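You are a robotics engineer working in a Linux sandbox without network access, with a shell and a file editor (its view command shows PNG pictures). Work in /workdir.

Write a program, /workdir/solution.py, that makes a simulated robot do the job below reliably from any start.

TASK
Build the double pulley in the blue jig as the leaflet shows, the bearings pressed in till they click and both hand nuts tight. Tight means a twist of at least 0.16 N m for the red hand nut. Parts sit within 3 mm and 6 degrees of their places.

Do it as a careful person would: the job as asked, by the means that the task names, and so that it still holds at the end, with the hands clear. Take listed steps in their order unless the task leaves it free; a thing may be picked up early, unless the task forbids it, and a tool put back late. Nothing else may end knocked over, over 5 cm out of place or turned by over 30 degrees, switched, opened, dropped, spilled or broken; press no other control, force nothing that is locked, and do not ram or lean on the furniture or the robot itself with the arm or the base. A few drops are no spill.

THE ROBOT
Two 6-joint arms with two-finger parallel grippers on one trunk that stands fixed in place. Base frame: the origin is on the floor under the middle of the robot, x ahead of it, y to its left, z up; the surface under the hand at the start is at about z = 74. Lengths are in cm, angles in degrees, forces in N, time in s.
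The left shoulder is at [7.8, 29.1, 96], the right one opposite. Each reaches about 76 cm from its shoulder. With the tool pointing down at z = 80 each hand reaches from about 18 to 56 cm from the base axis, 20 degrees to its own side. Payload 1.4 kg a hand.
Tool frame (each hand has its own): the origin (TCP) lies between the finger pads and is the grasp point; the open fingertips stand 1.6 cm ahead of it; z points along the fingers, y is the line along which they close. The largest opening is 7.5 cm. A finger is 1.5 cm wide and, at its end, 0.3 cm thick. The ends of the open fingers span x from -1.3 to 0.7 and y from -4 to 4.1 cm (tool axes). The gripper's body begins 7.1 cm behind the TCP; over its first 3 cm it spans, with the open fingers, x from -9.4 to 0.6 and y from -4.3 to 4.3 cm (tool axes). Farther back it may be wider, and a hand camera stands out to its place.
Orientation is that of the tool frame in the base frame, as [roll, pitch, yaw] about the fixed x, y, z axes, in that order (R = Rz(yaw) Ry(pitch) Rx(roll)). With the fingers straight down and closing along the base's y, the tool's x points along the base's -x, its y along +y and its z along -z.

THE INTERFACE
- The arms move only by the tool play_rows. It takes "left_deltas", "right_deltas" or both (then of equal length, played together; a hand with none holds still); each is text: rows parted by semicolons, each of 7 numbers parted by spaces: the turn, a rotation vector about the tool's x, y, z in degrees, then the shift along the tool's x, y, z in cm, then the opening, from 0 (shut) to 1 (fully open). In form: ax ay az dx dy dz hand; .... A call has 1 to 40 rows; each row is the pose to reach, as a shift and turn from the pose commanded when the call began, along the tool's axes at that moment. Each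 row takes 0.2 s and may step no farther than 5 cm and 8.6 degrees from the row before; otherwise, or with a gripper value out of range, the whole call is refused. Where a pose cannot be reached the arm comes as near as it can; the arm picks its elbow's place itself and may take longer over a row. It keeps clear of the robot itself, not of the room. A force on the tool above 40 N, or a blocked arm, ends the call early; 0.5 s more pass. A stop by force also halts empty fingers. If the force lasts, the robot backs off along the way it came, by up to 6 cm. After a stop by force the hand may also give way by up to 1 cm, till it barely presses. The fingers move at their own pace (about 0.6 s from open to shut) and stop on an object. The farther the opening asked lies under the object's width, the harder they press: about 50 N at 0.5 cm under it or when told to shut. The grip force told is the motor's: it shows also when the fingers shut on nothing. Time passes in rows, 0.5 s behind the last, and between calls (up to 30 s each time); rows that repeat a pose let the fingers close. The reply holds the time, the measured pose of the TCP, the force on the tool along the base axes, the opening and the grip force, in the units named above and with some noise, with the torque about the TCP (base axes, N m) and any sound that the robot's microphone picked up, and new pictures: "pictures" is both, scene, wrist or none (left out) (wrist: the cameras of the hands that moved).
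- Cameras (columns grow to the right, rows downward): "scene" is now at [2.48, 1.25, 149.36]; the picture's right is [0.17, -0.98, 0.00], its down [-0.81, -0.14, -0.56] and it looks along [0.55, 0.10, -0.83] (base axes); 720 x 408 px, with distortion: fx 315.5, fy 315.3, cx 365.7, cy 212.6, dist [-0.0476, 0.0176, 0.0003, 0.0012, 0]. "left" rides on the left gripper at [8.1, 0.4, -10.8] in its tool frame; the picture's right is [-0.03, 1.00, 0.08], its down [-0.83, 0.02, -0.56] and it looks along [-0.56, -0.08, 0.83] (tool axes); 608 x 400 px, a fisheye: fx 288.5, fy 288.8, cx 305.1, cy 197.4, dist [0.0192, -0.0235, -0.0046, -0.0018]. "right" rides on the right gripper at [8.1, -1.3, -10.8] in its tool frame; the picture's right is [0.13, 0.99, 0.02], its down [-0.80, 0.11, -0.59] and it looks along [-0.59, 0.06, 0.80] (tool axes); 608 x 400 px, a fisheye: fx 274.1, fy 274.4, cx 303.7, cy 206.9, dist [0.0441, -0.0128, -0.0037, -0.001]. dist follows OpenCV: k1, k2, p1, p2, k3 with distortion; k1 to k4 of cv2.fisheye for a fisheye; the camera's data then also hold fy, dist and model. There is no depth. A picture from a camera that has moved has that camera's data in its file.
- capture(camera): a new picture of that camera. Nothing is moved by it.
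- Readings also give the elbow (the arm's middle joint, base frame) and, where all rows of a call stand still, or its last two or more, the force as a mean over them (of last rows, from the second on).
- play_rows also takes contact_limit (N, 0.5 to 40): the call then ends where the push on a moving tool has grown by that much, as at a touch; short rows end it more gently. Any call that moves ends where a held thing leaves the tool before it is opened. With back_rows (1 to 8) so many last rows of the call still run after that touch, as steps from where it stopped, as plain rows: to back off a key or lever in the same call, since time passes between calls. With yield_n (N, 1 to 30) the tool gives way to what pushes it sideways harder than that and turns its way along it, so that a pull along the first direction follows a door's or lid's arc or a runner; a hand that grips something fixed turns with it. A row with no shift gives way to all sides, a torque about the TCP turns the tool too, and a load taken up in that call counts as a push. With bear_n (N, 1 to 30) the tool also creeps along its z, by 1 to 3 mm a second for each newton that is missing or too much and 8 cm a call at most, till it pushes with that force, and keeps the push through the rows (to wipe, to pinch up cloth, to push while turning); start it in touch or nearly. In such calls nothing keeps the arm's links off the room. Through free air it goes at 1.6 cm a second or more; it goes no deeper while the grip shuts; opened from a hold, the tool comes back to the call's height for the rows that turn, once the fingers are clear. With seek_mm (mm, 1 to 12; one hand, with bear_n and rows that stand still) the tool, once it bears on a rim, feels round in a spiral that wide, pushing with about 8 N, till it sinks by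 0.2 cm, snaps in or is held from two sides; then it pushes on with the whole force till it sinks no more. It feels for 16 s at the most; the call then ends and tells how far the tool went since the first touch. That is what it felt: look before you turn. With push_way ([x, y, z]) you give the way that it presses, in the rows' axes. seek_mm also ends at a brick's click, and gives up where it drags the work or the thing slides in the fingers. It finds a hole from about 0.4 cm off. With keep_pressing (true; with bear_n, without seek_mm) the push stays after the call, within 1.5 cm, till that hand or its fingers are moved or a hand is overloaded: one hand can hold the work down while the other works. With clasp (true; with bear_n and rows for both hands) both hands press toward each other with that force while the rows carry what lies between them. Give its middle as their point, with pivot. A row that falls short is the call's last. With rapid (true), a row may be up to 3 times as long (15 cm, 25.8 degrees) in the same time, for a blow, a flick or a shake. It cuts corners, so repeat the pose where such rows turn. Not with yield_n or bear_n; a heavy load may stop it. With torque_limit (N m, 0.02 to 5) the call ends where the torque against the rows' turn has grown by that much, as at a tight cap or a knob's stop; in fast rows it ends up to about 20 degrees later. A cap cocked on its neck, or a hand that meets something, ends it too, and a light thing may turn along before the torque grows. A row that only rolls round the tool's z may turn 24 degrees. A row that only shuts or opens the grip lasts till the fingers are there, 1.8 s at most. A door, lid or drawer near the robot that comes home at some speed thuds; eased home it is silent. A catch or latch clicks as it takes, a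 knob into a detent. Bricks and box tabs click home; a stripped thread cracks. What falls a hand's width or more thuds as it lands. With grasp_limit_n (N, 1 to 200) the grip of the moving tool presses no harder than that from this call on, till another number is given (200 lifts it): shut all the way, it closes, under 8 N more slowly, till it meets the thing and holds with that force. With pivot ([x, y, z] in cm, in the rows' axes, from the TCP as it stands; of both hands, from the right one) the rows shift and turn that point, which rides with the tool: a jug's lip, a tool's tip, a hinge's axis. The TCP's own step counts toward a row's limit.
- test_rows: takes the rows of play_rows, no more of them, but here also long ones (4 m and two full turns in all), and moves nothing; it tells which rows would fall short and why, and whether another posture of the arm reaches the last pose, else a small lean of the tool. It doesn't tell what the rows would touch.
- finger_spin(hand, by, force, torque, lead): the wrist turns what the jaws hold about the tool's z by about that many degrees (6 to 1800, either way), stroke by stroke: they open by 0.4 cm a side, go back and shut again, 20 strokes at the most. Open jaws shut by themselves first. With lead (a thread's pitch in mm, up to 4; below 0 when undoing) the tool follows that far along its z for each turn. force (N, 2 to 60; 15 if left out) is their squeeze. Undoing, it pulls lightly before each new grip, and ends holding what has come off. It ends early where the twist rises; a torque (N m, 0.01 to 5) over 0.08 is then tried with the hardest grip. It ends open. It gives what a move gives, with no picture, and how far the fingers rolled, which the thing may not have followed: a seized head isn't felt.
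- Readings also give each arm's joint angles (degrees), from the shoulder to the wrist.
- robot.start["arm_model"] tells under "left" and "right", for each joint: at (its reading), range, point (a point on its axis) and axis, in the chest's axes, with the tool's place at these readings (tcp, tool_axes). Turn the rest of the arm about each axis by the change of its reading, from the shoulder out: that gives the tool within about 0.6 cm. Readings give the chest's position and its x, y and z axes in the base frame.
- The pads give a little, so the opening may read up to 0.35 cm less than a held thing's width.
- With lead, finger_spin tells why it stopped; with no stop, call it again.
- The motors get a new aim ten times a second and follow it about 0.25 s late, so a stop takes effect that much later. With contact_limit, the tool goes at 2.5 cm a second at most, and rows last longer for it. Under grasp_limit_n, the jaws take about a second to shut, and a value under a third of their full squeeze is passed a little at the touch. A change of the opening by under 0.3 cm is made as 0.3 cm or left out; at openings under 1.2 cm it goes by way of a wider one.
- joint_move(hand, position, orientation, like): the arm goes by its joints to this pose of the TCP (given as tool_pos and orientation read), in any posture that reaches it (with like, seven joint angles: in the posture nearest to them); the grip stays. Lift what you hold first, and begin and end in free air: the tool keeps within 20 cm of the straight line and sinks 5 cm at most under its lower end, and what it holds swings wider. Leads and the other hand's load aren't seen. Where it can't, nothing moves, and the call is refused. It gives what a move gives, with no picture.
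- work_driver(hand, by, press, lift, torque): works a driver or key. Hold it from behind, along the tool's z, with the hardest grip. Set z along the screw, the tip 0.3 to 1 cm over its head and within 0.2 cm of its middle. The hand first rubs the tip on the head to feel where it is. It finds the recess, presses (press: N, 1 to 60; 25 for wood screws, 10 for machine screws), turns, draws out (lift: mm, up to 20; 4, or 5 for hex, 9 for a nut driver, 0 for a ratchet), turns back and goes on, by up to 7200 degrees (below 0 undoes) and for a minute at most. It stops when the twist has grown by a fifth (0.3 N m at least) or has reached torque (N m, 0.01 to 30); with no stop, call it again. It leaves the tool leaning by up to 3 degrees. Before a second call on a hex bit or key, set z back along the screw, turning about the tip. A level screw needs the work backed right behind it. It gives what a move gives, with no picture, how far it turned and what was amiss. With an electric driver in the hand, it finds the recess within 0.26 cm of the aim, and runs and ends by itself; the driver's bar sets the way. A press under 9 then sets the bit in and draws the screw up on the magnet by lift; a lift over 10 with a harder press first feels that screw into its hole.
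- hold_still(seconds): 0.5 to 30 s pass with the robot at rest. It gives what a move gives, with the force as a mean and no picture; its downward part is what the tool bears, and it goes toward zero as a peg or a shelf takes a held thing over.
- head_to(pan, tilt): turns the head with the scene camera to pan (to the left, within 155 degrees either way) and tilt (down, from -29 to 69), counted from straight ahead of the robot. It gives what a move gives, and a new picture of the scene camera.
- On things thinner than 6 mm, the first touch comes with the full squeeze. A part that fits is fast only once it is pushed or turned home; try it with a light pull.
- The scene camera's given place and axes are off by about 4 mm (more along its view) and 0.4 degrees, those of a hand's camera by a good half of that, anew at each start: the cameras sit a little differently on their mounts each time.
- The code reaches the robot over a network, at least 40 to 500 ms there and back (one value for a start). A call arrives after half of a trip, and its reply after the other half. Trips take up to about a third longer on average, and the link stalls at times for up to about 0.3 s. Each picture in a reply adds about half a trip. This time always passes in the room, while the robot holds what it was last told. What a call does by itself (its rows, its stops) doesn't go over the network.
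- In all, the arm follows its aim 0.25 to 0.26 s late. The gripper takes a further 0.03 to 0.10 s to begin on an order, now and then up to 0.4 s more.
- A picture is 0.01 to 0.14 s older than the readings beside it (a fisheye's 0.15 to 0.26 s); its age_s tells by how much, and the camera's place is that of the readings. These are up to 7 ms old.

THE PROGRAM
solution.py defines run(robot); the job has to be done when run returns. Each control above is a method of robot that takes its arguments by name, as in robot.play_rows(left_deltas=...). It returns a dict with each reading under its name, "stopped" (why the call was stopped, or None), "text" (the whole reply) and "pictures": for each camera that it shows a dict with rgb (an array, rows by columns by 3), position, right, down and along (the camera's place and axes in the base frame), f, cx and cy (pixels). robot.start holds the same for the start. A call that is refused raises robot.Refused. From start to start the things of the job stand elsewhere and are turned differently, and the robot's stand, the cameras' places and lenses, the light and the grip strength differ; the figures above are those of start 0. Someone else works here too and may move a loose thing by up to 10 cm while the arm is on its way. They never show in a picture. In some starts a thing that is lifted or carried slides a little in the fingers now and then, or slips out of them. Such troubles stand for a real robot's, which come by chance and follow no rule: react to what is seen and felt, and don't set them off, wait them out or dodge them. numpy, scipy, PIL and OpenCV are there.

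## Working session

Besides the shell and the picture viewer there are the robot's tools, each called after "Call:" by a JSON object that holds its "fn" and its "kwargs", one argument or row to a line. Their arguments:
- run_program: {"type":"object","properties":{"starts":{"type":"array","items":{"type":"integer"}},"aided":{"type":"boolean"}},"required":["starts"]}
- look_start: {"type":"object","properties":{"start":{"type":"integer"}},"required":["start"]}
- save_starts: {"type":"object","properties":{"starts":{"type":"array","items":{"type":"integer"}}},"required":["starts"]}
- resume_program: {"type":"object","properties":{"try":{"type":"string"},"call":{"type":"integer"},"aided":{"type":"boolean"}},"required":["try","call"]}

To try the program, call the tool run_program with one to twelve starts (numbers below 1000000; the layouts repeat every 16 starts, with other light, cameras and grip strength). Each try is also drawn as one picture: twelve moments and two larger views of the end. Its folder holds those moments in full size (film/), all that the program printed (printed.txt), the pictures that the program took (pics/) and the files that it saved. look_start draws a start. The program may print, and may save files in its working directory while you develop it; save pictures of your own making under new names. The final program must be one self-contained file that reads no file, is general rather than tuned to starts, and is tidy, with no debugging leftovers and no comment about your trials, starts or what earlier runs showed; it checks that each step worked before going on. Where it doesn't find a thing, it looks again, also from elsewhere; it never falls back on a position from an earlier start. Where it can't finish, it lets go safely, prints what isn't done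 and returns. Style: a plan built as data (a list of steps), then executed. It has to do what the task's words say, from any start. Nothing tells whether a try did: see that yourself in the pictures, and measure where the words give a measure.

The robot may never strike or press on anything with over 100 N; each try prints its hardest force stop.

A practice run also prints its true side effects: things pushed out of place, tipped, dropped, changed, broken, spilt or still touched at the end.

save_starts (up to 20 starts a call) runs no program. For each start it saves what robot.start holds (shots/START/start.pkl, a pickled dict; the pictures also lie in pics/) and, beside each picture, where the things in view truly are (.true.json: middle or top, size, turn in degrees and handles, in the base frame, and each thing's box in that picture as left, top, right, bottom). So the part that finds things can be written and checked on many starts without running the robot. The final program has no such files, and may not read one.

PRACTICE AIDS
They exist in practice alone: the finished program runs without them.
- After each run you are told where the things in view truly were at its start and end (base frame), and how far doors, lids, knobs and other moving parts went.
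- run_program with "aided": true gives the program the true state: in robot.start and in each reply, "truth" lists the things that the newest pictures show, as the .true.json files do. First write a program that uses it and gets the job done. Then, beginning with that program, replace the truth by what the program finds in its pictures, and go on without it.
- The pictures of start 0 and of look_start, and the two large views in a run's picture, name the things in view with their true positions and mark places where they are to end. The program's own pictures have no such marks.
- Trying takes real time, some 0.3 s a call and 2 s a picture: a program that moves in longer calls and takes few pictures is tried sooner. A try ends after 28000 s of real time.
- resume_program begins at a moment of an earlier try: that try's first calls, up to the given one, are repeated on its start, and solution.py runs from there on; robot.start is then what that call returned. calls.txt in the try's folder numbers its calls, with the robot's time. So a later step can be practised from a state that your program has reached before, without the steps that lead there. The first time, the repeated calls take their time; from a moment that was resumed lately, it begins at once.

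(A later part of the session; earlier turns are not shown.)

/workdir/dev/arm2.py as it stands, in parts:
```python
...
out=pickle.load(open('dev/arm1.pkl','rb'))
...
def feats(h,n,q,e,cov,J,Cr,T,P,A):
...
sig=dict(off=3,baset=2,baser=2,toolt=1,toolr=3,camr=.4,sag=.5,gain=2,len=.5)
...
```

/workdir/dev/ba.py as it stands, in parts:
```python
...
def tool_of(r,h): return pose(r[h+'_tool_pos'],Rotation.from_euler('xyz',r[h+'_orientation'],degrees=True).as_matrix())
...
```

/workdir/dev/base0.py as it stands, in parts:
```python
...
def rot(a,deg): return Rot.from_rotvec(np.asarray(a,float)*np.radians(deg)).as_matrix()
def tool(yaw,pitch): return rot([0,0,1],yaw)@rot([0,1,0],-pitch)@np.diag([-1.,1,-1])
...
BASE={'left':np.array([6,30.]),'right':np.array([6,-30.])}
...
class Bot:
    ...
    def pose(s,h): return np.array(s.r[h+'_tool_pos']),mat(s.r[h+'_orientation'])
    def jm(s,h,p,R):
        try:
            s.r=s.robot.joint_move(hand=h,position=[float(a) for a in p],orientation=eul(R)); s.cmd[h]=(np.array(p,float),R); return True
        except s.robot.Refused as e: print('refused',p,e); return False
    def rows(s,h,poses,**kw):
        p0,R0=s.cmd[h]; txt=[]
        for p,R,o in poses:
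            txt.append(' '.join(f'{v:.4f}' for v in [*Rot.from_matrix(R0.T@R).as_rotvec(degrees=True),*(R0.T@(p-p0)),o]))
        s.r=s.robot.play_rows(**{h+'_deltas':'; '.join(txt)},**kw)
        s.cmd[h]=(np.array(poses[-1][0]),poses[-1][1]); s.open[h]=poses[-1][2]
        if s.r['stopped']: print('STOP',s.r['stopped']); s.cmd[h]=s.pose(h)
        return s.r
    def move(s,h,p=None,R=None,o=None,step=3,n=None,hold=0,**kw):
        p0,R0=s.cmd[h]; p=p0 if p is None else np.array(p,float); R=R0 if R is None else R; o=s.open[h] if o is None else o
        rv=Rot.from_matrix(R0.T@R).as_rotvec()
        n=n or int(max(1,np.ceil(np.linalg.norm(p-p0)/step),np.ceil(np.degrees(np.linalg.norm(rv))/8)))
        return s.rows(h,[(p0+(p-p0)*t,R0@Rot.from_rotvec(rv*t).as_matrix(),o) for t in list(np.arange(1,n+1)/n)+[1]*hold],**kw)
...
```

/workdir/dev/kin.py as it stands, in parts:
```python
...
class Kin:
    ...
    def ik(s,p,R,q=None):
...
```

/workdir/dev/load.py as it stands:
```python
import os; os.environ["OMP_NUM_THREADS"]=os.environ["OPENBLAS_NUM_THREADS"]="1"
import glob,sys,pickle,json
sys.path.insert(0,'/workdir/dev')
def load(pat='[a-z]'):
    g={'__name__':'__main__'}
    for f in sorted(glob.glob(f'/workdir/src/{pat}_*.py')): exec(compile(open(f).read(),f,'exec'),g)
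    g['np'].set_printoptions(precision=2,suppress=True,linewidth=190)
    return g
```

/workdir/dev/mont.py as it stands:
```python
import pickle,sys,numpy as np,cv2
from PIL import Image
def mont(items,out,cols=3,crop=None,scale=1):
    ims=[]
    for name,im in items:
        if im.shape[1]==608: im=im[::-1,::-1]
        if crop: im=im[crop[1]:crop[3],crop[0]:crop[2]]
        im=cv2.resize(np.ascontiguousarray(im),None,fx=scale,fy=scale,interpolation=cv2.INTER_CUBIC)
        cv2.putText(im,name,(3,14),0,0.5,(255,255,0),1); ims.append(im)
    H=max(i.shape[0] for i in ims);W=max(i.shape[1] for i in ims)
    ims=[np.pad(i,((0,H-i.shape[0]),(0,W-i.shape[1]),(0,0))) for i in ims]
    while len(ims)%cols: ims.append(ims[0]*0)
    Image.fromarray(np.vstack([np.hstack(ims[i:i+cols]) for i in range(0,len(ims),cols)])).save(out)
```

```bash
cd /workdir && cat > dev/arm3.py <<'EOF'
src=open('dev/arm2.py').read().split("for h in out:")[0]; exec(src)
for h in out:
    FF=[feats(h,*r) for r in out[h]]
    sel=['off','baset','baser','sag','toolt','camr']
    Hs=[];bs=[]
    play=np.array([.1,.03,.03,.1,.2,.2])*rad
    Ns=[r[3]+np.diag([.01]*3+[.02*rad]*3)**2+r[4]@np.diag(play**2)@r[4].T for r in out[h]]
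    for r,F,N in zip(out[h],FF,Ns):
        L=np.linalg.inv(np.linalg.cholesky(N)); Hs.append(L@np.hstack([F[k] for k in sel])); bs.append(L@r[2])
    sg=np.concatenate([[sig[k]]*FF[0][k].shape[1] for k in sel]); w=np.ones(len(Hs))
    for it in range(5):
        H=np.vstack([a*x for a,x in zip(Hs,w)]+[np.diag(1/sg)]); b=np.concatenate([a*x for a,x in zip(bs,w)]+[0*sg]); x=np.linalg.lstsq(H,b,rcond=None)[0]
        chi=np.array([np.sqrt(np.mean((a@x-c)**2)) for a,c in zip(Hs,bs)]); w=1/np.sqrt(1+(chi/np.median(chi)/2)**2)
    i=0;txt=''
    for k in sel: n=FF[0][k].shape[1]; txt+=f' {k}{x[i:i+n]}'; i+=n
    print(h,np.median(chi),txt)
    qp=out[h][0][1]
    for r,F,N,c in zip(out[h],FF,Ns,chi):
        e=r[2]-np.hstack([F[k] for k in sel])@x
        dq=np.diag(play**2)@r[4].T@np.linalg.solve(N,e)/rad
        print(f'{r[0]:12s}',f'{c:.1f}',' '.join(f'{a:6.0f}' for a in r[1]-qp),'|',' '.join(f'{a:5.2f}' for a in dq),'|',r[1][4:]); qp=r[1]
EOF
python3 dev/arm3.py
```

```text
left 0.9313507570276501  off[ 0.16  0.42 -0.4   2.88  0.67 -0.91] baset[ 1.2  -0.06 -0.29] baser[ 0.12 -0.56] sag[0.01 0.07 0.5  0.55] toolt[-0.02 -0.   -0.33] camr[-0.17  0.1   0.02]
plate0_0     4.6      0      0      0      0      0      0 |  0.40  0.07  0.08  0.52  0.70 -0.19 | [90.  0.]
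plate0_1     2.8      0      9     -5     -3      0      0 | -0.02  0.08  0.07  0.49  0.05 -0.06 | [90.   0.1]
plate0_2     0.6      0    -26     52    -51      0     -0 | -0.01  0.01  0.00 -0.05 -0.00  0.17 | [90.1  0. ]
guard1_0     1.1     14    -30     32     24     -0      0 | -0.16  0.03  0.03  0.04 -0.02 -0.01 | [89.9  0.2]
guard1_1     0.7      0     10      1    -12      0     -0 | -0.13  0.01  0.01  0.07 -0.06 -0.04 | [89.9  0. ]
guard1_2     1.5     -0    -15     26    -35      0      0 | -0.13  0.04 -0.01 -0.06 -0.05  0.01 | [90.  0.]
bush3_0      2.1      3     32    -62     54      0      0 |  0.48  0.01  0.00 -0.04 -0.06 -0.03 | [90.1  0. ]
bush3_1      0.7     -0     10     -3     -6     -0      0 |  0.09  0.02  0.02  0.03  0.01  0.02 | [90.  0.]
bush3_2      0.5      0    -15     33    -43      0     -0 |  0.04  0.00  0.00 -0.06 -0.05 -0.07 | [90.1 -0.1]
wheel4_0     0.4    -18    -11     -4     40      0      0 | -0.08 -0.00 -0.00 -0.01  0.06  0.03 | [90.2 -0.1]
wheel4_1     1.0      0     10     -1     -9      0      0 |  0.03 -0.02  0.00  0.13  0.10  0.10 | [90.2  0. ]
wheel4_2     0.7     -0    -12     27    -39     -0     -0 |  0.10 -0.00 -0.00  0.01  0.16  0.12 | [89.8 -0.1]
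spacer5_0    0.9     26     19    -49     54      0      0 | -0.03 -0.04 -0.02  0.06 -0.07 -0.02 | [89.9  0.1]
spacer5_1    0.7      0     10     -4     -6     -0      0 | -0.03 -0.03 -0.01  0.04 -0.04  0.01 | [89.8  0.1]
spacer5_2    1.4     -0    -15     32    -40     -0     -0 |  0.13 -0.05 -0.00  0.00 -0.01 -0.00 | [89.4 -0.3]
bearing9_0   5.9      9     38    -89     74      0      0 | -0.17  0.13  0.12  0.93 -0.20  0.14 | [89.8 -0.1]
bearing9_2   2.4      0    -19     54    -60      0      0 | -0.07  0.09  0.00 -0.28 -0.03 -0.01 | [90.1 -0.1]
bearing11_0  1.4     16    -28     30     24      0      1 | -0.19  0.00  0.01  0.13 -0.10 -0.09 | [90.1  0.6]
bearing11_1  1.1     -0     10     -1    -10     -0     -0 | -0.03  0.01  0.01  0.14 -0.06 -0.12 | [89.8  0.1]
bearing11_2  0.6      0    -12     27    -40      1      0 | -0.02  0.01 -0.01  0.04 -0.18  0.01 | [90.4  0.2]
jig_0        1.0     -7     36    -88     75     -0     -0 |  0.09  0.03  0.01  0.07 -0.05 -0.08 | [90.1 -0.1]
jig_1        1.3     -0     11     -8     -2     -0      0 |  0.03  0.01  0.02  0.29 -0.11 -0.05 | [90.  -0.1]
jig_2        0.9     -0    -23     50    -52     -0      0 | -0.03 -0.01  0.01 -0.00 -0.15 -0.01 | [89.9  0. ]
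rand         1.7     -2     13    -48     66    -21    -79 |  0.20 -0.00  0.01  0.07  0.15  0.15 | [ 68.8 -79.4]
rand         0.6    -14    -22     28    -28     17     70 | -0.05 -0.01 -0.01 -0.03  0.04  0.10 | [85.4 -8.9]
rand         0.9     -5    -11     19     16      2    -29 | -0.03  0.03  0.01 -0.08 -0.11  0.02 | [ 87.3 -37.7]
rand         0.6     35     19    -35      5      4     42 |  0.07  0.01  0.01  0.03 -0.01 -0.10 | [90.8  4. ]
rand         1.0    -46    -22     30     -8      2      4 | -0.18  0.00 -0.00 -0.03  0.00 -0.00 | [92.5  8.5]
rand         0.9     28     37    -44     12     -0      5 |  0.13  0.04  0.02  0.07 -0.05 -0.01 | [92.3 13.3]
rand         1.0     -4    -16     12     10     -2     24 | -0.03 -0.04 -0.02 -0.01  0.08 -0.09 | [90.8 37.7]
rand         1.2     14      6     -4      6      8    -80 | -0.03  0.00 -0.01 -0.27  0.02  0.06 | [ 98.3 -41.8]
rand         0.8    -38    -10     21    -23     -3     84 | -0.13 -0.01 -0.00  0.01  0.20 -0.00 | [95.5 41.7]
rand         0.8     17     -1     -9     11     -2     -1 |  0.14 -0.01 -0.01 -0.06  0.04 -0.04 | [93.6 41.1]
rand         0.5     -5      2     -3     -2    -20   -106 |  0.09  0.01  0.01  0.05  0.00  0.13 | [ 73.9 -64.7]
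rand         0.9     -9     -4     29    -42     32     96 |  0.11 -0.01 -0.02 -0.10 -0.17 -0.00 | [106.   31.5]
rand         0.5     22      8    -36     47    -33   -107 |  0.05 -0.00  0.00  0.03  0.05  0.06 | [ 72.8 -75.2]
rand         1.2    -27     12      0      3     12     99 | -0.07 -0.03 -0.03 -0.22  0.00 -0.19 | [85.  23.9]
rand         1.2     14    -25     38    -22      6    -81 | -0.04  0.03  0.00 -0.08 -0.10 -0.00 | [ 91.5 -57. ]
rand         1.0     -7      4    -17      9     -0     98 |  0.10 -0.03 -0.03 -0.10  0.07 -0.05 | [91.3 40.7]
rand         0.4     18      9    -20     10     -4    -98 | -0.06 -0.00 -0.00 -0.07  0.02  0.06 | [ 87.5 -57. ]
rand         0.8     12      3     12    -10      2     61 | -0.08 -0.01 -0.02 -0.14 -0.03 -0.07 | [89.6  4.2]
rand         0.6     -5    -13     12    -15     15     42 | -0.01 -0.03 -0.02  0.01  0.02 -0.06 | [104.7  46.5]
rand         1.3      4     16    -35     25    -10    -14 | -0.26 -0.01 -0.01 -0.07  0.02 -0.11 | [94.3 33. ]
rand         1.0    -39    -29     59    -35    -25    -91 |  0.12  0.02  0.02 -0.03  0.09  0.16 | [ 69.1 -57.7]
rand         0.6     20     19    -44     22     33     97 | -0.02 -0.02 -0.01 -0.05  0.18 -0.02 | [101.9  39.7]
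right 1.1653465478654916  off[ 0.11 -1.7   1.02 -4.31  1.3   1.27] baset[-1.51  0.17 -0.03] baser[ 0.14 -0.24] sag[ 0.12 -0.04  0.57 -0.14] toolt[-0.05  0.01 -0.07] camr[-0.25 -0.12  0.05]
plate2_0     2.5      0      0      0      0      0      0 |  0.21 -0.05 -0.01  0.07 -0.16 -0.10 | [89.9 -0.2]
plate2_1     2.7     -0     10     -4     -4     -0      0 |  0.11 -0.00  0.02  0.11 -0.03 -0.05 | [89.8 -0.1]
plate2_2     0.8     -0    -18     41    -48      0      0 |  0.10  0.00 -0.01 -0.11 -0.09  0.08 | [90.   0.1]
nut12_0      1.7     38     -6    -12     43     -0     -0 |  0.26 -0.04  0.01  0.18 -0.17  0.04 | [89.9 -0.3]
nut12_1      1.8      0      9     -2     -7      0      0 |  0.28 -0.03  0.01  0.24 -0.07  0.11 | [89.9 -0.1]
nut12_2      1.4     -0    -15     32    -42     -0      0 |  0.00  0.05  0.00 -0.05 -0.27  0.14 | [89.7  0.1]
rand         5.4    -16     37    -93     74      2      7 | -0.40  0.04 -0.01 -0.49  0.60 -0.27 | [91.7  6.8]
rand         1.2      1    -34     46     -6     -3    -13 |  0.05 -0.02  0.00  0.16  0.04  0.07 | [89.1 -6.4]
rand         0.9    -13     -9     21     -9    -27    -66 |  0.08  0.00 -0.01  0.01  0.13  0.06 | [ 62.1 -72.5]
rand         1.2     20     28    -52     25     19     20 | -0.12 -0.01 -0.01 -0.15 -0.12  0.09 | [ 80.9 -53. ]
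rand         0.8    -39    -23     54    -41      4     38 |  0.11  0.00  0.01  0.01  0.01  0.02 | [ 85.  -14.6]
rand         2.3     30     33    -54     50      2     26 | -0.10  0.03 -0.01 -0.23  0.33 -0.06 | [87.5 11.7]
rand         0.8    -23    -41     58    -43     15     26 |  0.06  0.00  0.01  0.09 -0.15 -0.18 | [102.3  38. ]
rand         5.2     15     43    -68     40    -12    -31 | -0.37  0.08 -0.01 -0.78  0.71  0.15 | [90.1  7.1]
rand         1.1     11    -25     37    -39     -9    -23 |  0.16 -0.00  0.01  0.04 -0.11  0.05 | [ 81.3 -15.6]
rand         0.7    -34    -30     40     -4      2     -1 | -0.12  0.01  0.01  0.01 -0.00 -0.04 | [ 83.7 -16.7]
rand         0.4     13     25    -38     28    -15    -57 |  0.04 -0.00 -0.00 -0.00  0.09 -0.00 | [ 68.5 -73.3]
rand         2.9     18     18    -32     14     24     93 | -0.27  0.10  0.05 -0.08 -0.03 -0.41 | [92.  20.1]
rand         1.0    -25    -29     68    -52      2     -8 | -0.04 -0.02 -0.02 -0.14 -0.00  0.00 | [94.4 11.9]
rand         0.8      0      8    -14      4      0     -1 | -0.11 -0.01  0.00  0.04 -0.01  0.00 | [94.4 11.3]
rand         2.5      3      6    -16     12     17     36 | -0.08  0.00  0.01  0.13 -0.20 -0.02 | [111.8  47.1]
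rand         1.0      1    -18     16     -3    -29    -65 | -0.19  0.00  0.00  0.04  0.05 -0.00 | [ 82.5 -17.9]
rand         2.2     27     36    -59     24     10     26 | -0.19  0.02 -0.00 -0.21  0.21 -0.09 | [93.   8.5]
rand         1.0    -22      0     18     -6     -0      4 | -0.19 -0.01 -0.00  0.01  0.11  0.06 | [92.5 12. ]
rand         1.3     17    -23     26     -3     -7    -34 |  0.23 -0.01  0.01  0.13 -0.09 -0.03 | [ 85.7 -21.8]
rand         1.1    -21    -16     33    -19    -16    -35 |  0.13  0.01 -0.01  0.01  0.22  0.03 | [ 69.9 -56.6]
rand         0.9     12     25    -52     34      4    -12 | -0.02 -0.02 -0.01  0.04 -0.07 -0.01 | [ 74.4 -68.5]
rand         0.9    -14      7     -4     -3      8     19 | -0.20 -0.00 -0.00 -0.05  0.04  0.01 | [ 82.5 -49.2]
```

```bash
cd /workdir && cat > dev/arm4.py <<'EOF'
exec(open('/workdir/dev/ba.py').read())
from kin import Kin
np.set_printoptions(precision=2,suppress=True,linewidth=190,formatter={'float':lambda v:f'{v:5.2f}'})
L7=pickle.load(open('runs/007_start6/log.pkl','rb'))
st=pickle.load(open('shots/6/start.pkl','rb'))
h='left';k=Kin(st['arm_model'][h],np.array(st['chest position']));qp=None
for n,r,c in L7:
    if n in('small','rand') and h in r['pictures']:
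        q=np.array(r[h+'_joint angles'])[k.idx]; T=tool_of(r,h); qm,_=k.ik(T[:3,3],T[:3,:3],q); qc,_=k.ik(*c[h],q)
        if qp is not None: print(n,'dcmd',np.clip(qc-qp,-9,9),'err',qm-qc,'xyz',T[:3,3]-c[h][0],'F',r[h+'_wrist_force'])
        qp=qc
print(L7[20][1]['text']); print(L7[1][1]['text'])
EOF
python3 dev/arm4.py
```

```text
small dcmd [-0.00  0.24 -0.43  0.18 -0.00 -0.00] err [-0.08 -0.41  0.70 -0.49 -0.08 -0.27] xyz [-0.04  0.10  0.02] F [-2.5, 1.7, 0.2]
small dcmd [-0.00  0.25 -0.45  0.20 -0.00 -0.00] err [-0.00 -0.29  0.25 -0.35 -0.08 -0.29] xyz [ 0.07 -0.04  0.14] F [-1.6, 0.9, 0.2]
small dcmd [-0.01  0.25 -0.45  0.20 -0.00 -0.00] err [-0.03 -0.20  0.09 -0.29 -0.06 -0.22] xyz [ 0.11 -0.04  0.14] F [-1.5, 1.1, 0.0]
small dcmd [-0.01  0.24 -0.43  0.19 -0.00 -0.00] err [-0.01 -0.41  0.42 -0.40 -0.08 -0.30] xyz [ 0.03 -0.01  0.16] F [-1.1, 1.3, 0.3]
small dcmd [-0.01  0.26 -0.46  0.21 -0.00 -0.00] err [-0.01 -0.26  0.05 -0.08 -0.05 -0.20] xyz [ 0.06 -0.03  0.20] F [-1.4, 1.2, -0.3]
small dcmd [-0.01  0.25 -0.45  0.20 -0.00 -0.00] err [-0.07 -0.33  0.11 -0.09 -0.07 -0.26] xyz [ 0.07  0.03  0.22] F [-0.8, 1.9, -0.7]
small dcmd [ 0.00 -0.25  0.44 -0.19  0.00  0.00] err [-0.08 -0.19 -0.16 -0.05 -0.07 -0.27] xyz [ 0.16 -0.02  0.24] F [0.5, 0.1, 0.4]
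small dcmd [ 0.01 -0.25  0.44 -0.19  0.00  0.01] err [-0.03  0.09 -0.62  0.21 -0.09 -0.32] xyz [ 0.19 -0.09  0.21] F [1.3, -0.6, 0.9]
small dcmd [ 0.00 -0.25  0.45 -0.20  0.00  0.00] err [-0.06  0.34 -0.40  0.25 -0.12 -0.34] xyz [ 0.05  0.02 -0.10] F [1.3, -0.3, 0.5]
small dcmd [ 0.00 -0.25  0.44 -0.19  0.00  0.00] err [-0.04  0.67 -0.58  0.40 -0.12 -0.31] xyz [ 0.01  0.02 -0.29] F [0.7, -0.4, -0.4]
small dcmd [ 0.01 -0.25  0.44 -0.19  0.00  0.00] err [-0.03  0.64 -0.46  0.41 -0.12 -0.31] xyz [-0.05  0.05 -0.32] F [2.0, -1.0, 0.2]
small dcmd [ 0.00 -0.25  0.44 -0.19  0.00  0.00] err [-0.07  0.70 -0.42  0.41 -0.10 -0.24] xyz [-0.06  0.09 -0.39] F [3.4, -1.7, -0.6]
small dcmd [-0.12 -0.02  0.03 -0.02 -0.04 -0.11] err [-0.18  0.54  0.03  0.03 -0.18 -0.17] xyz [-0.06  0.17 -0.45] F [1.2, -0.8, 0.6]
small dcmd [-0.12 -0.01  0.02 -0.01 -0.04 -0.11] err [ 0.01  0.53  0.02  0.05 -0.05 -0.08] xyz [-0.13  0.07 -0.44] F [0.4, -0.6, -0.4]
small dcmd [-0.12 -0.01  0.02 -0.01 -0.04 -0.11] err [ 0.01  0.58 -0.12  0.13 -0.02  0.02] xyz [-0.11  0.05 -0.42] F [0.8, -1.8, 0.1]
small dcmd [-0.12 -0.01  0.02 -0.01 -0.04 -0.11] err [ 0.12  0.44  0.02  0.04  0.02  0.12] xyz [-0.16 -0.03 -0.37] F [2.9, -2.1, -1.5]
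small dcmd [-0.12 -0.01  0.01 -0.01 -0.04 -0.11] err [ 0.20  0.46  0.01  0.03  0.01  0.10] xyz [-0.19 -0.08 -0.38] F [-0.6, 1.1, -1.9]
small dcmd [-0.12 -0.01  0.02 -0.01 -0.04 -0.11] err [ 0.27  0.50 -0.01  0.10  0.06  0.27] xyz [-0.25 -0.12 -0.41] F [-0.2, -1.0, -0.3]
small dcmd [ 0.12  0.01 -0.02  0.01  0.04  0.11] err [ 0.15  0.49  0.01  0.10  0.03  0.15] xyz [-0.20 -0.03 -0.41] F [1.4, -0.3, -1.0]
small dcmd [ 0.12  0.01 -0.02  0.01  0.04  0.11] err [ 0.09  0.40  0.09  0.01  0.01  0.09] xyz [-0.16  0.00 -0.37] F [1.9, -1.0, -0.2]
small dcmd [ 0.12  0.01 -0.02  0.01  0.04  0.11] err [-0.02  0.39  0.16 -0.05 -0.02 -0.02] xyz [-0.12  0.09 -0.39] F [0.9, -1.4, -0.3]
small dcmd [ 0.12  0.01 -0.01  0.01  0.04  0.11] err [ 0.04  0.49  0.05 -0.05 -0.07 -0.15] xyz [-0.12  0.03 -0.42] F [-2.4, 2.7, -0.3]
small dcmd [ 0.12  0.01 -0.02  0.01  0.04  0.11] err [-0.04  0.47  0.06 -0.04 -0.09 -0.22] xyz [-0.09  0.08 -0.41] F [-4.5, 4.2, -0.5]
small dcmd [ 0.12  0.01 -0.02  0.01  0.04  0.11] err [-0.12  0.32  0.13 -0.06 -0.11 -0.30] xyz [-0.05  0.14 -0.32] F [0.0, 0.8, -2.1]
small dcmd [-0.00 -0.07 -0.12  0.18 -0.00 -0.00] err [-0.27  0.52 -0.02 -0.11 -0.10 -0.26] xyz [ 0.07  0.22 -0.41] F [-5.0, 3.9, 0.5]
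small dcmd [ 0.00 -0.06 -0.13  0.19  0.00  0.00] err [-0.21  0.52  0.10 -0.23 -0.11 -0.29] xyz [ 0.03  0.18 -0.46] F [-4.3, 2.6, -0.8]
small dcmd [ 0.00 -0.07 -0.12  0.18  0.00 -0.00] err [-0.13  0.55  0.21 -0.37 -0.08 -0.22] xyz [-0.01  0.13 -0.53] F [0.7, -0.2, -0.7]
small dcmd [ 0.00 -0.06 -0.13  0.19 -0.00  0.00] err [-0.14  0.53  0.27 -0.21 -0.09 -0.22] xyz [-0.09  0.18 -0.55] F [0.1, 1.0, -1.0]
small dcmd [ 0.00 -0.06 -0.13  0.19 -0.00  0.00] err [-0.23  0.60  0.26 -0.16 -0.09 -0.21] xyz [-0.07  0.26 -0.60] F [-4.9, 2.1, -0.9]
small dcmd [ 0.00 -0.05 -0.14  0.19  0.00 -0.00] err [-0.10  0.32  0.25 -0.26 -0.07 -0.19] xyz [-0.03  0.11 -0.36] F [1.4, -1.3, -0.4]
small dcmd [-0.00  0.06  0.12 -0.18 -0.00  0.00] err [-0.10  0.24  0.22 -0.16 -0.07 -0.19] xyz [-0.04  0.12 -0.29] F [0.9, -0.4, -0.2]
small dcmd [ 0.00  0.06  0.12 -0.19  0.00 -0.00] err [-0.10  0.22  0.05  0.03 -0.07 -0.19] xyz [-0.03  0.11 -0.20] F [0.1, 0.0, 1.3]
small dcmd [ 0.00  0.06  0.12 -0.18  0.00  0.00] err [-0.11  0.23 -0.19  0.26 -0.07 -0.19] xyz [ 0.00  0.10 -0.11] F [0.1, 0.3, 0.8]
small dcmd [ 0.00  0.06  0.12 -0.19  0.00 -0.00] err [-0.08  0.15 -0.32  0.36 -0.06 -0.17] xyz [ 0.02  0.06  0.01] F [0.3, -0.9, -0.5]
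small dcmd [ 0.00  0.06  0.12 -0.18  0.00 -0.00] err [-0.09  0.07 -0.39  0.41 -0.06 -0.18] xyz [ 0.05  0.05  0.11] F [0.0, 0.7, -0.5]
small dcmd [ 0.00  0.06  0.12 -0.19  0.00  0.00] err [-0.10 -0.03 -0.42  0.44 -0.06 -0.19] xyz [ 0.08  0.05  0.20] F [-0.1, 0.9, 1.5]
rand dcmd [-1.36  9.00 -9.00  9.00 -9.00 -9.00] err [ 0.16 -0.36  0.72 -0.34  0.10  0.04] xyz [-0.15 -0.04 -0.02] F [3.4, -1.7, -0.9]
rand dcmd [-9.00 -9.00  9.00 -9.00  9.00  9.00] err [ 0.03  0.56 -0.76  0.69 -0.06  0.09] xyz [ 0.01 -0.05 -0.12] F [5.8, -1.0, 0.6]
rand dcmd [-5.32 -9.00  9.00  9.00  2.11 -9.00] err [-0.05  0.19  0.07  0.07 -0.24  0.06] xyz [-0.10 -0.02 -0.14] F [1.6, -2.2, -0.3]
rand dcmd [ 9.00  9.00 -9.00  5.01  3.36  9.00] err [ 0.77 -0.19 -0.18 -0.15 -0.07 -0.05] xyz [-0.36 -0.55  0.23] F [-4.5, 4.4, -1.9]
rand dcmd [-9.00 -9.00  9.00 -7.90  1.33  4.81] err [-0.23  0.30 -0.06 -0.14  0.19 -0.37] xyz [ 0.07  0.24 -0.16] F [5.0, 0.2, 0.9]
rand dcmd [ 9.00  9.00 -9.00  9.00 -0.25  4.36] err [ 0.53  0.13  0.23 -0.34  0.33  0.20] xyz [-0.16 -0.34 -0.22] F [-6.4, 3.1, 0.6]
rand dcmd [-3.45 -9.00  9.00  9.00 -1.30  9.00] err [-0.06 -0.11 -1.05  0.27  0.17 -0.24] xyz [ 0.31 -0.02  0.49] F [5.9, -2.4, 2.1]
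rand dcmd [ 9.00  6.50 -5.90  9.00  7.82 -9.00] err [ 0.00 -0.64  0.83 -2.59 -0.13 -0.10] xyz [ 0.70 -0.60 -0.20] F [-5.2, 4.3, -3.1]
rand dcmd [-9.00 -9.00  9.00 -9.00 -3.48  9.00] err [-0.37  0.54 -0.41  0.03  0.50 -0.08] xyz [ 0.13  0.42 -0.22] F [6.6, 0.8, 1.3]
rand dcmd [ 9.00 -1.12 -9.00  9.00 -1.28 -1.09] err [ 0.46  0.50  0.16 -0.34 -0.10  0.42] xyz [-0.06 -0.39 -0.42] F [-1.2, -0.4, -0.2]
rand dcmd [-4.89  2.56 -3.26 -2.39 -9.00 -9.00] err [ 0.12 -0.21 -0.13  0.17  0.08  0.30] xyz [-0.05 -0.07  0.21] F [7.2, -1.9, 1.7]
rand dcmd [-8.55 -4.82  9.00 -9.00  9.00  9.00] err [ 0.07  0.51 -0.35  0.30 -0.33 -0.15] xyz [-0.03 -0.14 -0.26] F [5.6, -0.3, -0.2]
rand dcmd [ 9.00  8.52 -9.00  9.00 -9.00 -9.00] err [ 0.02 -0.21  0.15 -0.10  0.19  0.04] xyz [ 0.01  0.04  0.09] F [-7.6, 2.4, -2.7]
rand dcmd [-9.00  9.00  0.45  2.86  9.00  9.00] err [-0.02 -0.38 -0.09 -0.20 -0.04 -0.39] xyz [ 0.18  0.03  0.26] F [-2.7, -0.4, -0.1]
rand dcmd [ 9.00 -9.00  9.00 -9.00  6.69 -9.00] err [-0.02  0.38  0.18  0.04 -0.18  0.16] xyz [-0.20  0.00 -0.30] F [2.5, -0.7, 0.1]
rand dcmd [-7.03  5.22 -9.00  9.00 -0.64  9.00] err [ 0.28 -0.42  0.37 -0.37  0.23 -0.26] xyz [-0.02 -0.11  0.10] F [-0.5, -0.4, -1.2]
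rand dcmd [ 9.00  8.67 -9.00  9.00 -3.83 -9.00] err [ 0.06 -0.01 -0.27  0.11  0.33  0.25] xyz [ 0.06  0.02  0.14] F [-7.6, 3.0, -2.0]
rand dcmd [ 9.00  2.86  9.00 -9.00  2.57  9.00] err [-0.02 -0.35  0.16  0.10 -0.19 -0.08] xyz [-0.07  0.01  0.19] F [0.5, 0.2, 0.8]
rand dcmd [-5.21 -9.00  9.00 -9.00  9.00  9.00] err [ 0.31  0.35 -0.15  0.25 -0.02 -0.17] xyz [-0.18 -0.16 -0.19] F [3.2, -2.3, 1.1]
rand dcmd [ 4.40  9.00 -9.00  9.00 -9.00 -9.00] err [-0.30 -0.64  1.30 -0.98 -0.12  0.12] xyz [ 0.11  0.17 -0.07] F [-5.9, 4.6, -3.9]
rand dcmd [-9.00 -9.00  9.00 -9.00 -9.00 -9.00] err [ 0.02  0.79 -0.63  0.71  0.19 -0.07] xyz [-0.05  0.04 -0.24] F [0.3, 0.1, -0.6]
rand dcmd [ 9.00  9.00 -9.00  9.00  9.00  9.00] err [-0.17 -0.35  0.22 -0.15 -0.30 -0.11] xyz [ 0.00  0.06  0.17] F [-5.3, 3.3, -1.7]
taken
clock: 7.2
left_tool_pos: [22.03, 55.05, 98.02]
left_orientation: [179.8, 0.2, -124.9]
left_wrist_force: [-0.3, -1.3, -0.7]
left_moment: [-0.03, -0.03, 0.04]
left_opening: 7.5
left_grasp_force: 0.1
left_joint angles: [-57.0, 15.0, 0.0, 87.5, 77.3, 90.2, -1.9]
left_elbow: [10.81, 37.4, 121.5]
right_tool_pos: [22.05, -55.14, 97.73]
right_orientation: [-179.9, 0.4, 124.9]
right_wrist_force: [-1.2, 1.9, -0.5]
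right_moment: [-0.03, -0.03, -0.02]
right_opening: 7.5
right_grasp_force: 0.1
right_joint angles: [-57.1, 15.0, 0.0, 88.0, 76.6, 90.1, -2.0]
right_elbow: [10.8, -37.39, 121.48]
chest position: [0.01, -0.01, 96.0]
chest axes: [[1.0, 0.0, 0.0], [0.0, 1.0, 0.0], [0.0, 0.0, 1.0]]
head pan, tilt: [0.1, 58.0]
```

```bash
cd /workdir
cat > dev/kk.py <<'EOF'
def _T(p=(0,0,0),R=np.eye(3)):
    M=np.eye(4);M[:3,:3]=R;M[:3,3]=p;return M
def fk(h,q):
    M=_T([*BASE[h],96])
    for a,ang,off in zip((2,1,1,1,0,2),q,([2,0,0],[0,0,26.4],[-6,0,24.5],[0,0,7.4],[0,0,0],[4.4,0,16.63])):
        M=M@_T(R=rot(np.eye(3)[a],ang))@_T(off)
    return M[:3,3],M[:3,:3]
def ik(h,p,R):
    w=p-R@np.array([4.4,0,16.63])-[*BASE[h],96]
    q1=np.arctan2(w[1],w[0]); Q=rot([0,0,1],-np.degrees(q1))@R@np.diag([-1.,1,-1])
    a,b,c=Rot.from_matrix(Q).as_euler('YXZ')
    r=np.hypot(w[0],w[1])-2+7.4*np.sin(a); z=w[2]+7.4*np.cos(a)
    d=np.hypot(r,z); L1=26.4;L2=np.hypot(24.5,6)
    e=np.arccos(np.clip((d*d-L1*L1-L2*L2)/(2*L1*L2),-1,1))
    q2=np.arctan2(r,z)-np.arctan2(L2*np.sin(e),L1+L2*np.cos(e)); q3=e+np.arctan2(6,24.5)
    return np.degrees([q1,q2,q3,a+np.pi-q2-q3,-b,-c])
np.set_printoptions(formatter={'float':lambda v:f'{v:5.2f}'})
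EOF
cat > dev/e4.py <<'EOF'
def run(robot):
    b=Bot(robot); h='right'; f=open('out.txt','w')
    def rep(tag,goal=None):
        p,R=b.pose(h); goal=goal or b.cmd[h]
        print(f'{tag:10s}',b.r['clock'],'q-c',ik(h,p,R)-ik(h,*b.cmd[h]),'xyz',p-goal[0],'F',np.array(b.r[h+'_wrist_force']),np.array(b.r['chest position']),b.r['chest axes'][0][1:],b.r[h+'_joint angles'][0],file=f)
    b.jm('left',[22,55,98],tool(55,0))
    P=np.array([56,-30,86.]); R=tool(0,22)
    b.jm(h,P+[-8,0,6],R); b.move(h,P)
    for i in range(14): b.r=robot.hold_still(seconds=.5); rep('still')
    b.r=robot.hold_still(seconds=5); rep('still5')
    for i in range(8): b.move(h); rep('zero')
    rng=np.random.default_rng(0)
    B=np.array([.25,.55,.6,.42,.11,.3])
    for per,a0,a1,n in ((1,2.5,.5,16),(2,2,.4,24),(1,3,0,30)):
      for k in range(6):
        g=P+rng.normal(size=3)*.5; q=ik(h,g,R)
        amp=np.linspace(a0,a1,n)*(-1)**(np.arange(n)//per)
        b.rows(h,[(*fk(h,q+B*a),1) for a in [*amp,0]]); rep(f'dith{per}_{n}')
    for sp in (.05,.2,.5):
      b.move(h,P+[0,0,4]); 
      for k in range(10):
        b.move(h,b.cmd[h][0]-[0,0,.5],step=sp); rep(f'down{sp}')
    f.close()
EOF
cat dev/base0.py dev/kk.py dev/e4.py > solution.py
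```

```text
(no output)
```

Call:
{"fn": "run_program", "kwargs": {
  "starts": [6]
}}

```text
start 6: the program crashed; ended at 99 s after 39 calls; force stops 0; side effects: none; picture: runs/008_start6/film.png
truly, at the start (base frame, cm): studded side plate middle [54.4, 37.4, 76.4], turned -11.0 degrees; orange cable guard middle [33.5, 27.5, 75.3], turned -29.0 degrees; drilled side plate middle [51.9, -21.8, 74.6], turned -65.0 degrees; brass bush middle [46.6, 24.8, 74.3], turned -55.0 degrees; black pulley wheel middle [37.9, 35.9, 74.3], turned -4.0 degrees; white spacer middle [45.1, 19.1, 73.7], turned 48.0 degrees; brass bush middle [31.6, 13.5, 74.3], turned 45.0 degrees; black pulley wheel middle [39.2, -21.2, 74.3], turned 107.0 degrees; white spacer middle [36.8, -9.8, 73.7], turned -110.0 degrees; ball bearing middle [53.0, 8.4, 73.7], turned -149.0 degrees; red hand nut middle [32.4, -31.1, 74.4], turned -173.0 degrees; ball bearing middle [30.9, 8.7, 73.7], turned -105.0 degrees; red hand nut middle [33.0, 0.2, 74.4], turned 67.0 degrees; plate rest middle [52.2, -22.1, 73.8], turned -92.0 degrees
truly, at the end (base frame, cm): studded side plate middle [54.4, 37.4, 76.4], turned -11.0 degrees; orange cable guard middle [33.5, 27.5, 75.3], turned -29.0 degrees; drilled side plate middle [51.9, -21.8, 74.6], turned -65.0 degrees; brass bush middle [46.6, 24.8, 74.3], turned -55.0 degrees; black pulley wheel middle [37.9, 35.9, 74.3], turned -4.0 degrees; white spacer middle [45.1, 19.1, 73.7], turned 48.0 degrees; brass bush middle [31.6, 13.5, 74.3], turned 45.0 degrees; black pulley wheel middle [39.2, -21.2, 74.3], turned 107.0 degrees; white spacer middle [36.8, -9.8, 73.7], turned -110.0 degrees; ball bearing middle [53.0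, 8.4, 73.7], turned -149.0 degrees; red hand nut middle [32.4, -31.1, 74.4], turned -173.0 degrees; ball bearing middle [30.9, 8.7, 73.7], turned -105.0 degrees; red hand nut middle [33.0, 0.2, 74.4], turned 67.0 degrees; plate rest middle [52.2, -22.1, 73.8], turned -92.0 degrees; leaflet middle [72.0, 3.9, 86.0], turned -99.0 degrees
Traceback (most recent call last):
  File "solution.py", line 72, in run
    b.rows(h,[(*fk(h,q+B*a),1) for a in [*amp,0]]); rep(f'dith{per}_{n}')
    ~~~~~~^^^^^^^^^^^^^^^^^^^^^^^^^^^^^^^^^^^^^^^^
  File "solution.py", line 24, in rows
    s.r=s.robot.play_rows(**{h+'_deltas':'; '.join(txt)},**kw)
        ~~~~~~~~~~~~~~~~~^^^^^^^^^^^^^^^^^^^^^^^^^^^^^^^^^^^^^
Refused: row 2 steps farther than a row can; nothing moved
```

```bash
cd /workdir && ls runs/008_start6; cat runs/008_start6/out.txt
```

```text
calls.txt
film
film.png
out.txt
pics
printed.txt
solution.py
still      6.3 q-c [-0.03 -0.57  0.82  0.25  0.33  0.34] xyz [-0.42 -0.10  0.03] F [-1.00  0.10  0.10] [ 0.01 -0.01 96.00] [0.0, 0.0] 0.0
still      7.7 q-c [-0.03 -0.57  0.82  0.25  0.33  0.34] xyz [-0.42 -0.10  0.03] F [-2.00 -0.70 -0.50] [ 0.01 -0.01 96.00] [0.0, 0.0] 0.0
still      9.0 q-c [-0.03 -0.57  0.82  0.25  0.33  0.34] xyz [-0.42 -0.10  0.03] F [-2.90  0.70 -1.10] [ 0.01 -0.01 96.00] [0.0, 0.0] 0.0
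still      10.4 q-c [-0.03 -0.57  0.82  0.25  0.33  0.34] xyz [-0.42 -0.10  0.03] F [-1.80  0.50 -0.20] [ 0.01 -0.01 96.00] [0.0, 0.0] 0.0
still      11.8 q-c [-0.03 -0.57  0.82  0.25  0.33  0.34] xyz [-0.42 -0.10  0.03] F [-2.30 -0.50 -0.10] [ 0.01 -0.01 96.00] [0.0, 0.0] 0.0
still      13.1 q-c [-0.03 -0.57  0.82  0.25  0.33  0.34] xyz [-0.42 -0.10  0.03] F [-1.60  0.70 -0.20] [ 0.01 -0.01 96.00] [0.0, 0.0] 0.0
still      14.5 q-c [-0.03 -0.57  0.82  0.25  0.33  0.34] xyz [-0.42 -0.10  0.03] F [-2.10 -0.60  0.20] [ 0.01 -0.01 96.00] [0.0, 0.0] 0.0
still      15.9 q-c [-0.03 -0.57  0.82  0.25  0.33  0.34] xyz [-0.42 -0.10  0.03] F [-2.30  0.20 -0.30] [ 0.01 -0.01 96.00] [0.0, 0.0] 0.0
still      17.2 q-c [-0.03 -0.57  0.82  0.25  0.33  0.34] xyz [-0.42 -0.10  0.03] F [-1.50  0.40  0.90] [ 0.01 -0.01 96.00] [0.0, 0.0] 0.0
still      18.6 q-c [-0.03 -0.57  0.82  0.25  0.33  0.34] xyz [-0.42 -0.10  0.03] F [-2.10 -0.20 -1.00] [ 0.01 -0.01 96.00] [0.0, 0.0] 0.0
still      19.9 q-c [-0.03 -0.57  0.82  0.25  0.33  0.34] xyz [-0.42 -0.10  0.03] F [-2.30 -0.50 -0.40] [ 0.01 -0.01 96.00] [0.0, 0.0] 0.0
still      21.2 q-c [-0.03 -0.57  0.82  0.25  0.33  0.34] xyz [-0.42 -0.10  0.03] F [-2.80  0.40  0.10] [ 0.01 -0.01 96.00] [0.0, 0.0] 0.0
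still      22.6 q-c [-0.03 -0.57  0.82  0.25  0.33  0.34] xyz [-0.42 -0.10  0.03] F [-2.00  1.00  0.70] [ 0.01 -0.01 96.00] [0.0, 0.0] 0.0
still      23.9 q-c [-0.03 -0.57  0.82  0.25  0.33  0.34] xyz [-0.42 -0.10  0.03] F [-1.60 -0.10 -0.50] [ 0.01 -0.01 96.00] [0.0, 0.0] 0.0
still5     29.9 q-c [-0.03 -0.57  0.82  0.25  0.33  0.34] xyz [-0.42 -0.10  0.03] F [-3.10  0.50  0.50] [ 0.01 -0.01 96.00] [0.0, 0.0] 0.0
zero       30.9 q-c [-0.03 -0.57  0.82  0.25  0.33  0.34] xyz [-0.42 -0.10  0.03] F [-1.80  0.40  0.60] [ 0.01 -0.01 96.00] [0.0, 0.0] 0.0
zero       31.9 q-c [-0.03 -0.57  0.82  0.25  0.33  0.34] xyz [-0.42 -0.10  0.03] F [-1.30 -0.30  0.00] [ 0.01 -0.01 96.00] [0.0, 0.0] 0.0
zero       33.0 q-c [-0.03 -0.57  0.82  0.25  0.33  0.34] xyz [-0.42 -0.10  0.03] F [-1.50  1.50  0.00] [ 0.01 -0.01 96.00] [0.0, 0.0] 0.0
zero       34.0 q-c [-0.03 -0.57  0.82  0.25  0.33  0.34] xyz [-0.42 -0.10  0.03] F [-1.70 -1.00 -0.20] [ 0.01 -0.01 96.00] [0.0, 0.0] 0.0
zero       35.0 q-c [-0.03 -0.57  0.82  0.25  0.33  0.34] xyz [-0.42 -0.10  0.03] F [-2.50 -0.70  0.20] [ 0.01 -0.01 96.00] [0.0, 0.0] 0.0
zero       36.1 q-c [-0.03 -0.57  0.82  0.25  0.33  0.34] xyz [-0.42 -0.10  0.03] F [-1.70  0.60  0.40] [ 0.01 -0.01 96.00] [0.0, 0.0] 0.0
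zero       37.1 q-c [-0.03 -0.57  0.82  0.25  0.33  0.34] xyz [-0.42 -0.10  0.03] F [-1.60  0.20  0.70] [ 0.01 -0.01 96.00] [0.0, 0.0] 0.0
zero       38.2 q-c [-0.03 -0.57  0.82  0.25  0.33  0.34] xyz [-0.42 -0.10  0.03] F [-1.50  0.00 -0.30] [ 0.01 -0.01 96.00] [0.0, 0.0] 0.0
dith1_16   42.4 q-c [-0.06  0.03  0.46 -0.49 -0.10 -0.24] xyz [-0.03 -0.04 -0.22] F [-6.20  0.80 -1.20] [ 0.01 -0.01 96.00] [0.0, 0.0] -0.1
dith1_16   46.7 q-c [ 0.01  0.17  0.25 -0.31  0.03 -0.18] xyz [-0.02 -0.01 -0.24] F [ 0.90  0.20 -0.20] [ 0.01 -0.01 96.00] [0.0, 0.0] -0.3
dith1_16   51.0 q-c [-0.07 -0.04  0.25 -0.11 -0.03 -0.07] xyz [-0.07 -0.06 -0.09] F [-1.60  0.00  0.60] [ 0.01 -0.01 96.00] [0.0, 0.0] 0.5
dith1_16   55.3 q-c [-0.04 -0.14  0.18 -0.25 -0.05 -0.13] xyz [ 0.03 -0.03  0.04] F [ 0.90  0.30 -0.50] [ 0.01 -0.01 96.00] [0.0, 0.0] -0.4
dith1_16   59.5 q-c [-0.15  0.20 -0.10  0.11 -0.09 -0.23] xyz [-0.03 -0.12 -0.12] F [ 6.80 -0.20  0.70] [ 0.01 -0.01 96.00] [0.0, 0.0] -0.3
dith1_16   63.8 q-c [-0.03  0.05 -0.46  0.31 -0.09 -0.21] xyz [ 0.10 -0.02  0.17] F [ 0.50 -0.30  0.40] [ 0.01 -0.01 96.00] [0.0, 0.0] -0.3
dith2_24   69.6 q-c [-0.05  0.25 -0.44  0.39  0.02  0.05] xyz [ 0.01 -0.04 -0.02] F [-3.10  0.50 -0.50] [ 0.01 -0.01 96.00] [0.0, 0.0] 0.6
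dith2_24   75.4 q-c [-0.00  0.10  0.09 -0.19 -0.06  0.09] xyz [ 0.02  0.02 -0.12] F [ 0.40 -0.30  0.10] [ 0.01 -0.01 96.00] [0.0, 0.0] -0.4
dith2_24   81.3 q-c [-0.06 -0.11 -0.25  0.16  0.05  0.13] xyz [ 0.08 -0.06  0.21] F [ 2.80 -0.40  1.10] [ 0.01 -0.01 96.00] [0.0, 0.0] 0.0
dith2_24   87.2 q-c [ 0.05 -0.02 -0.02 -0.16 -0.02 -0.04] xyz [ 0.08  0.05  0.04] F [ 7.00  0.40  1.00] [ 0.01 -0.01 96.00] [0.0, 0.0] -0.2
dith2_24   93.1 q-c [-0.03  0.23  0.17 -0.20 -0.11 -0.03] xyz [-0.05  0.00 -0.26] F [ 5.50  0.30  0.00] [ 0.01 -0.01 96.00] [0.0, 0.0] -0.1
dith2_24   98.9 q-c [ 0.08  0.11 -0.17  0.16  0.07  0.17] xyz [-0.00  0.06 -0.02] F [ 0.00  0.10  0.30] [ 0.01 -0.01 96.00] [0.0, 0.0] 0.2
```

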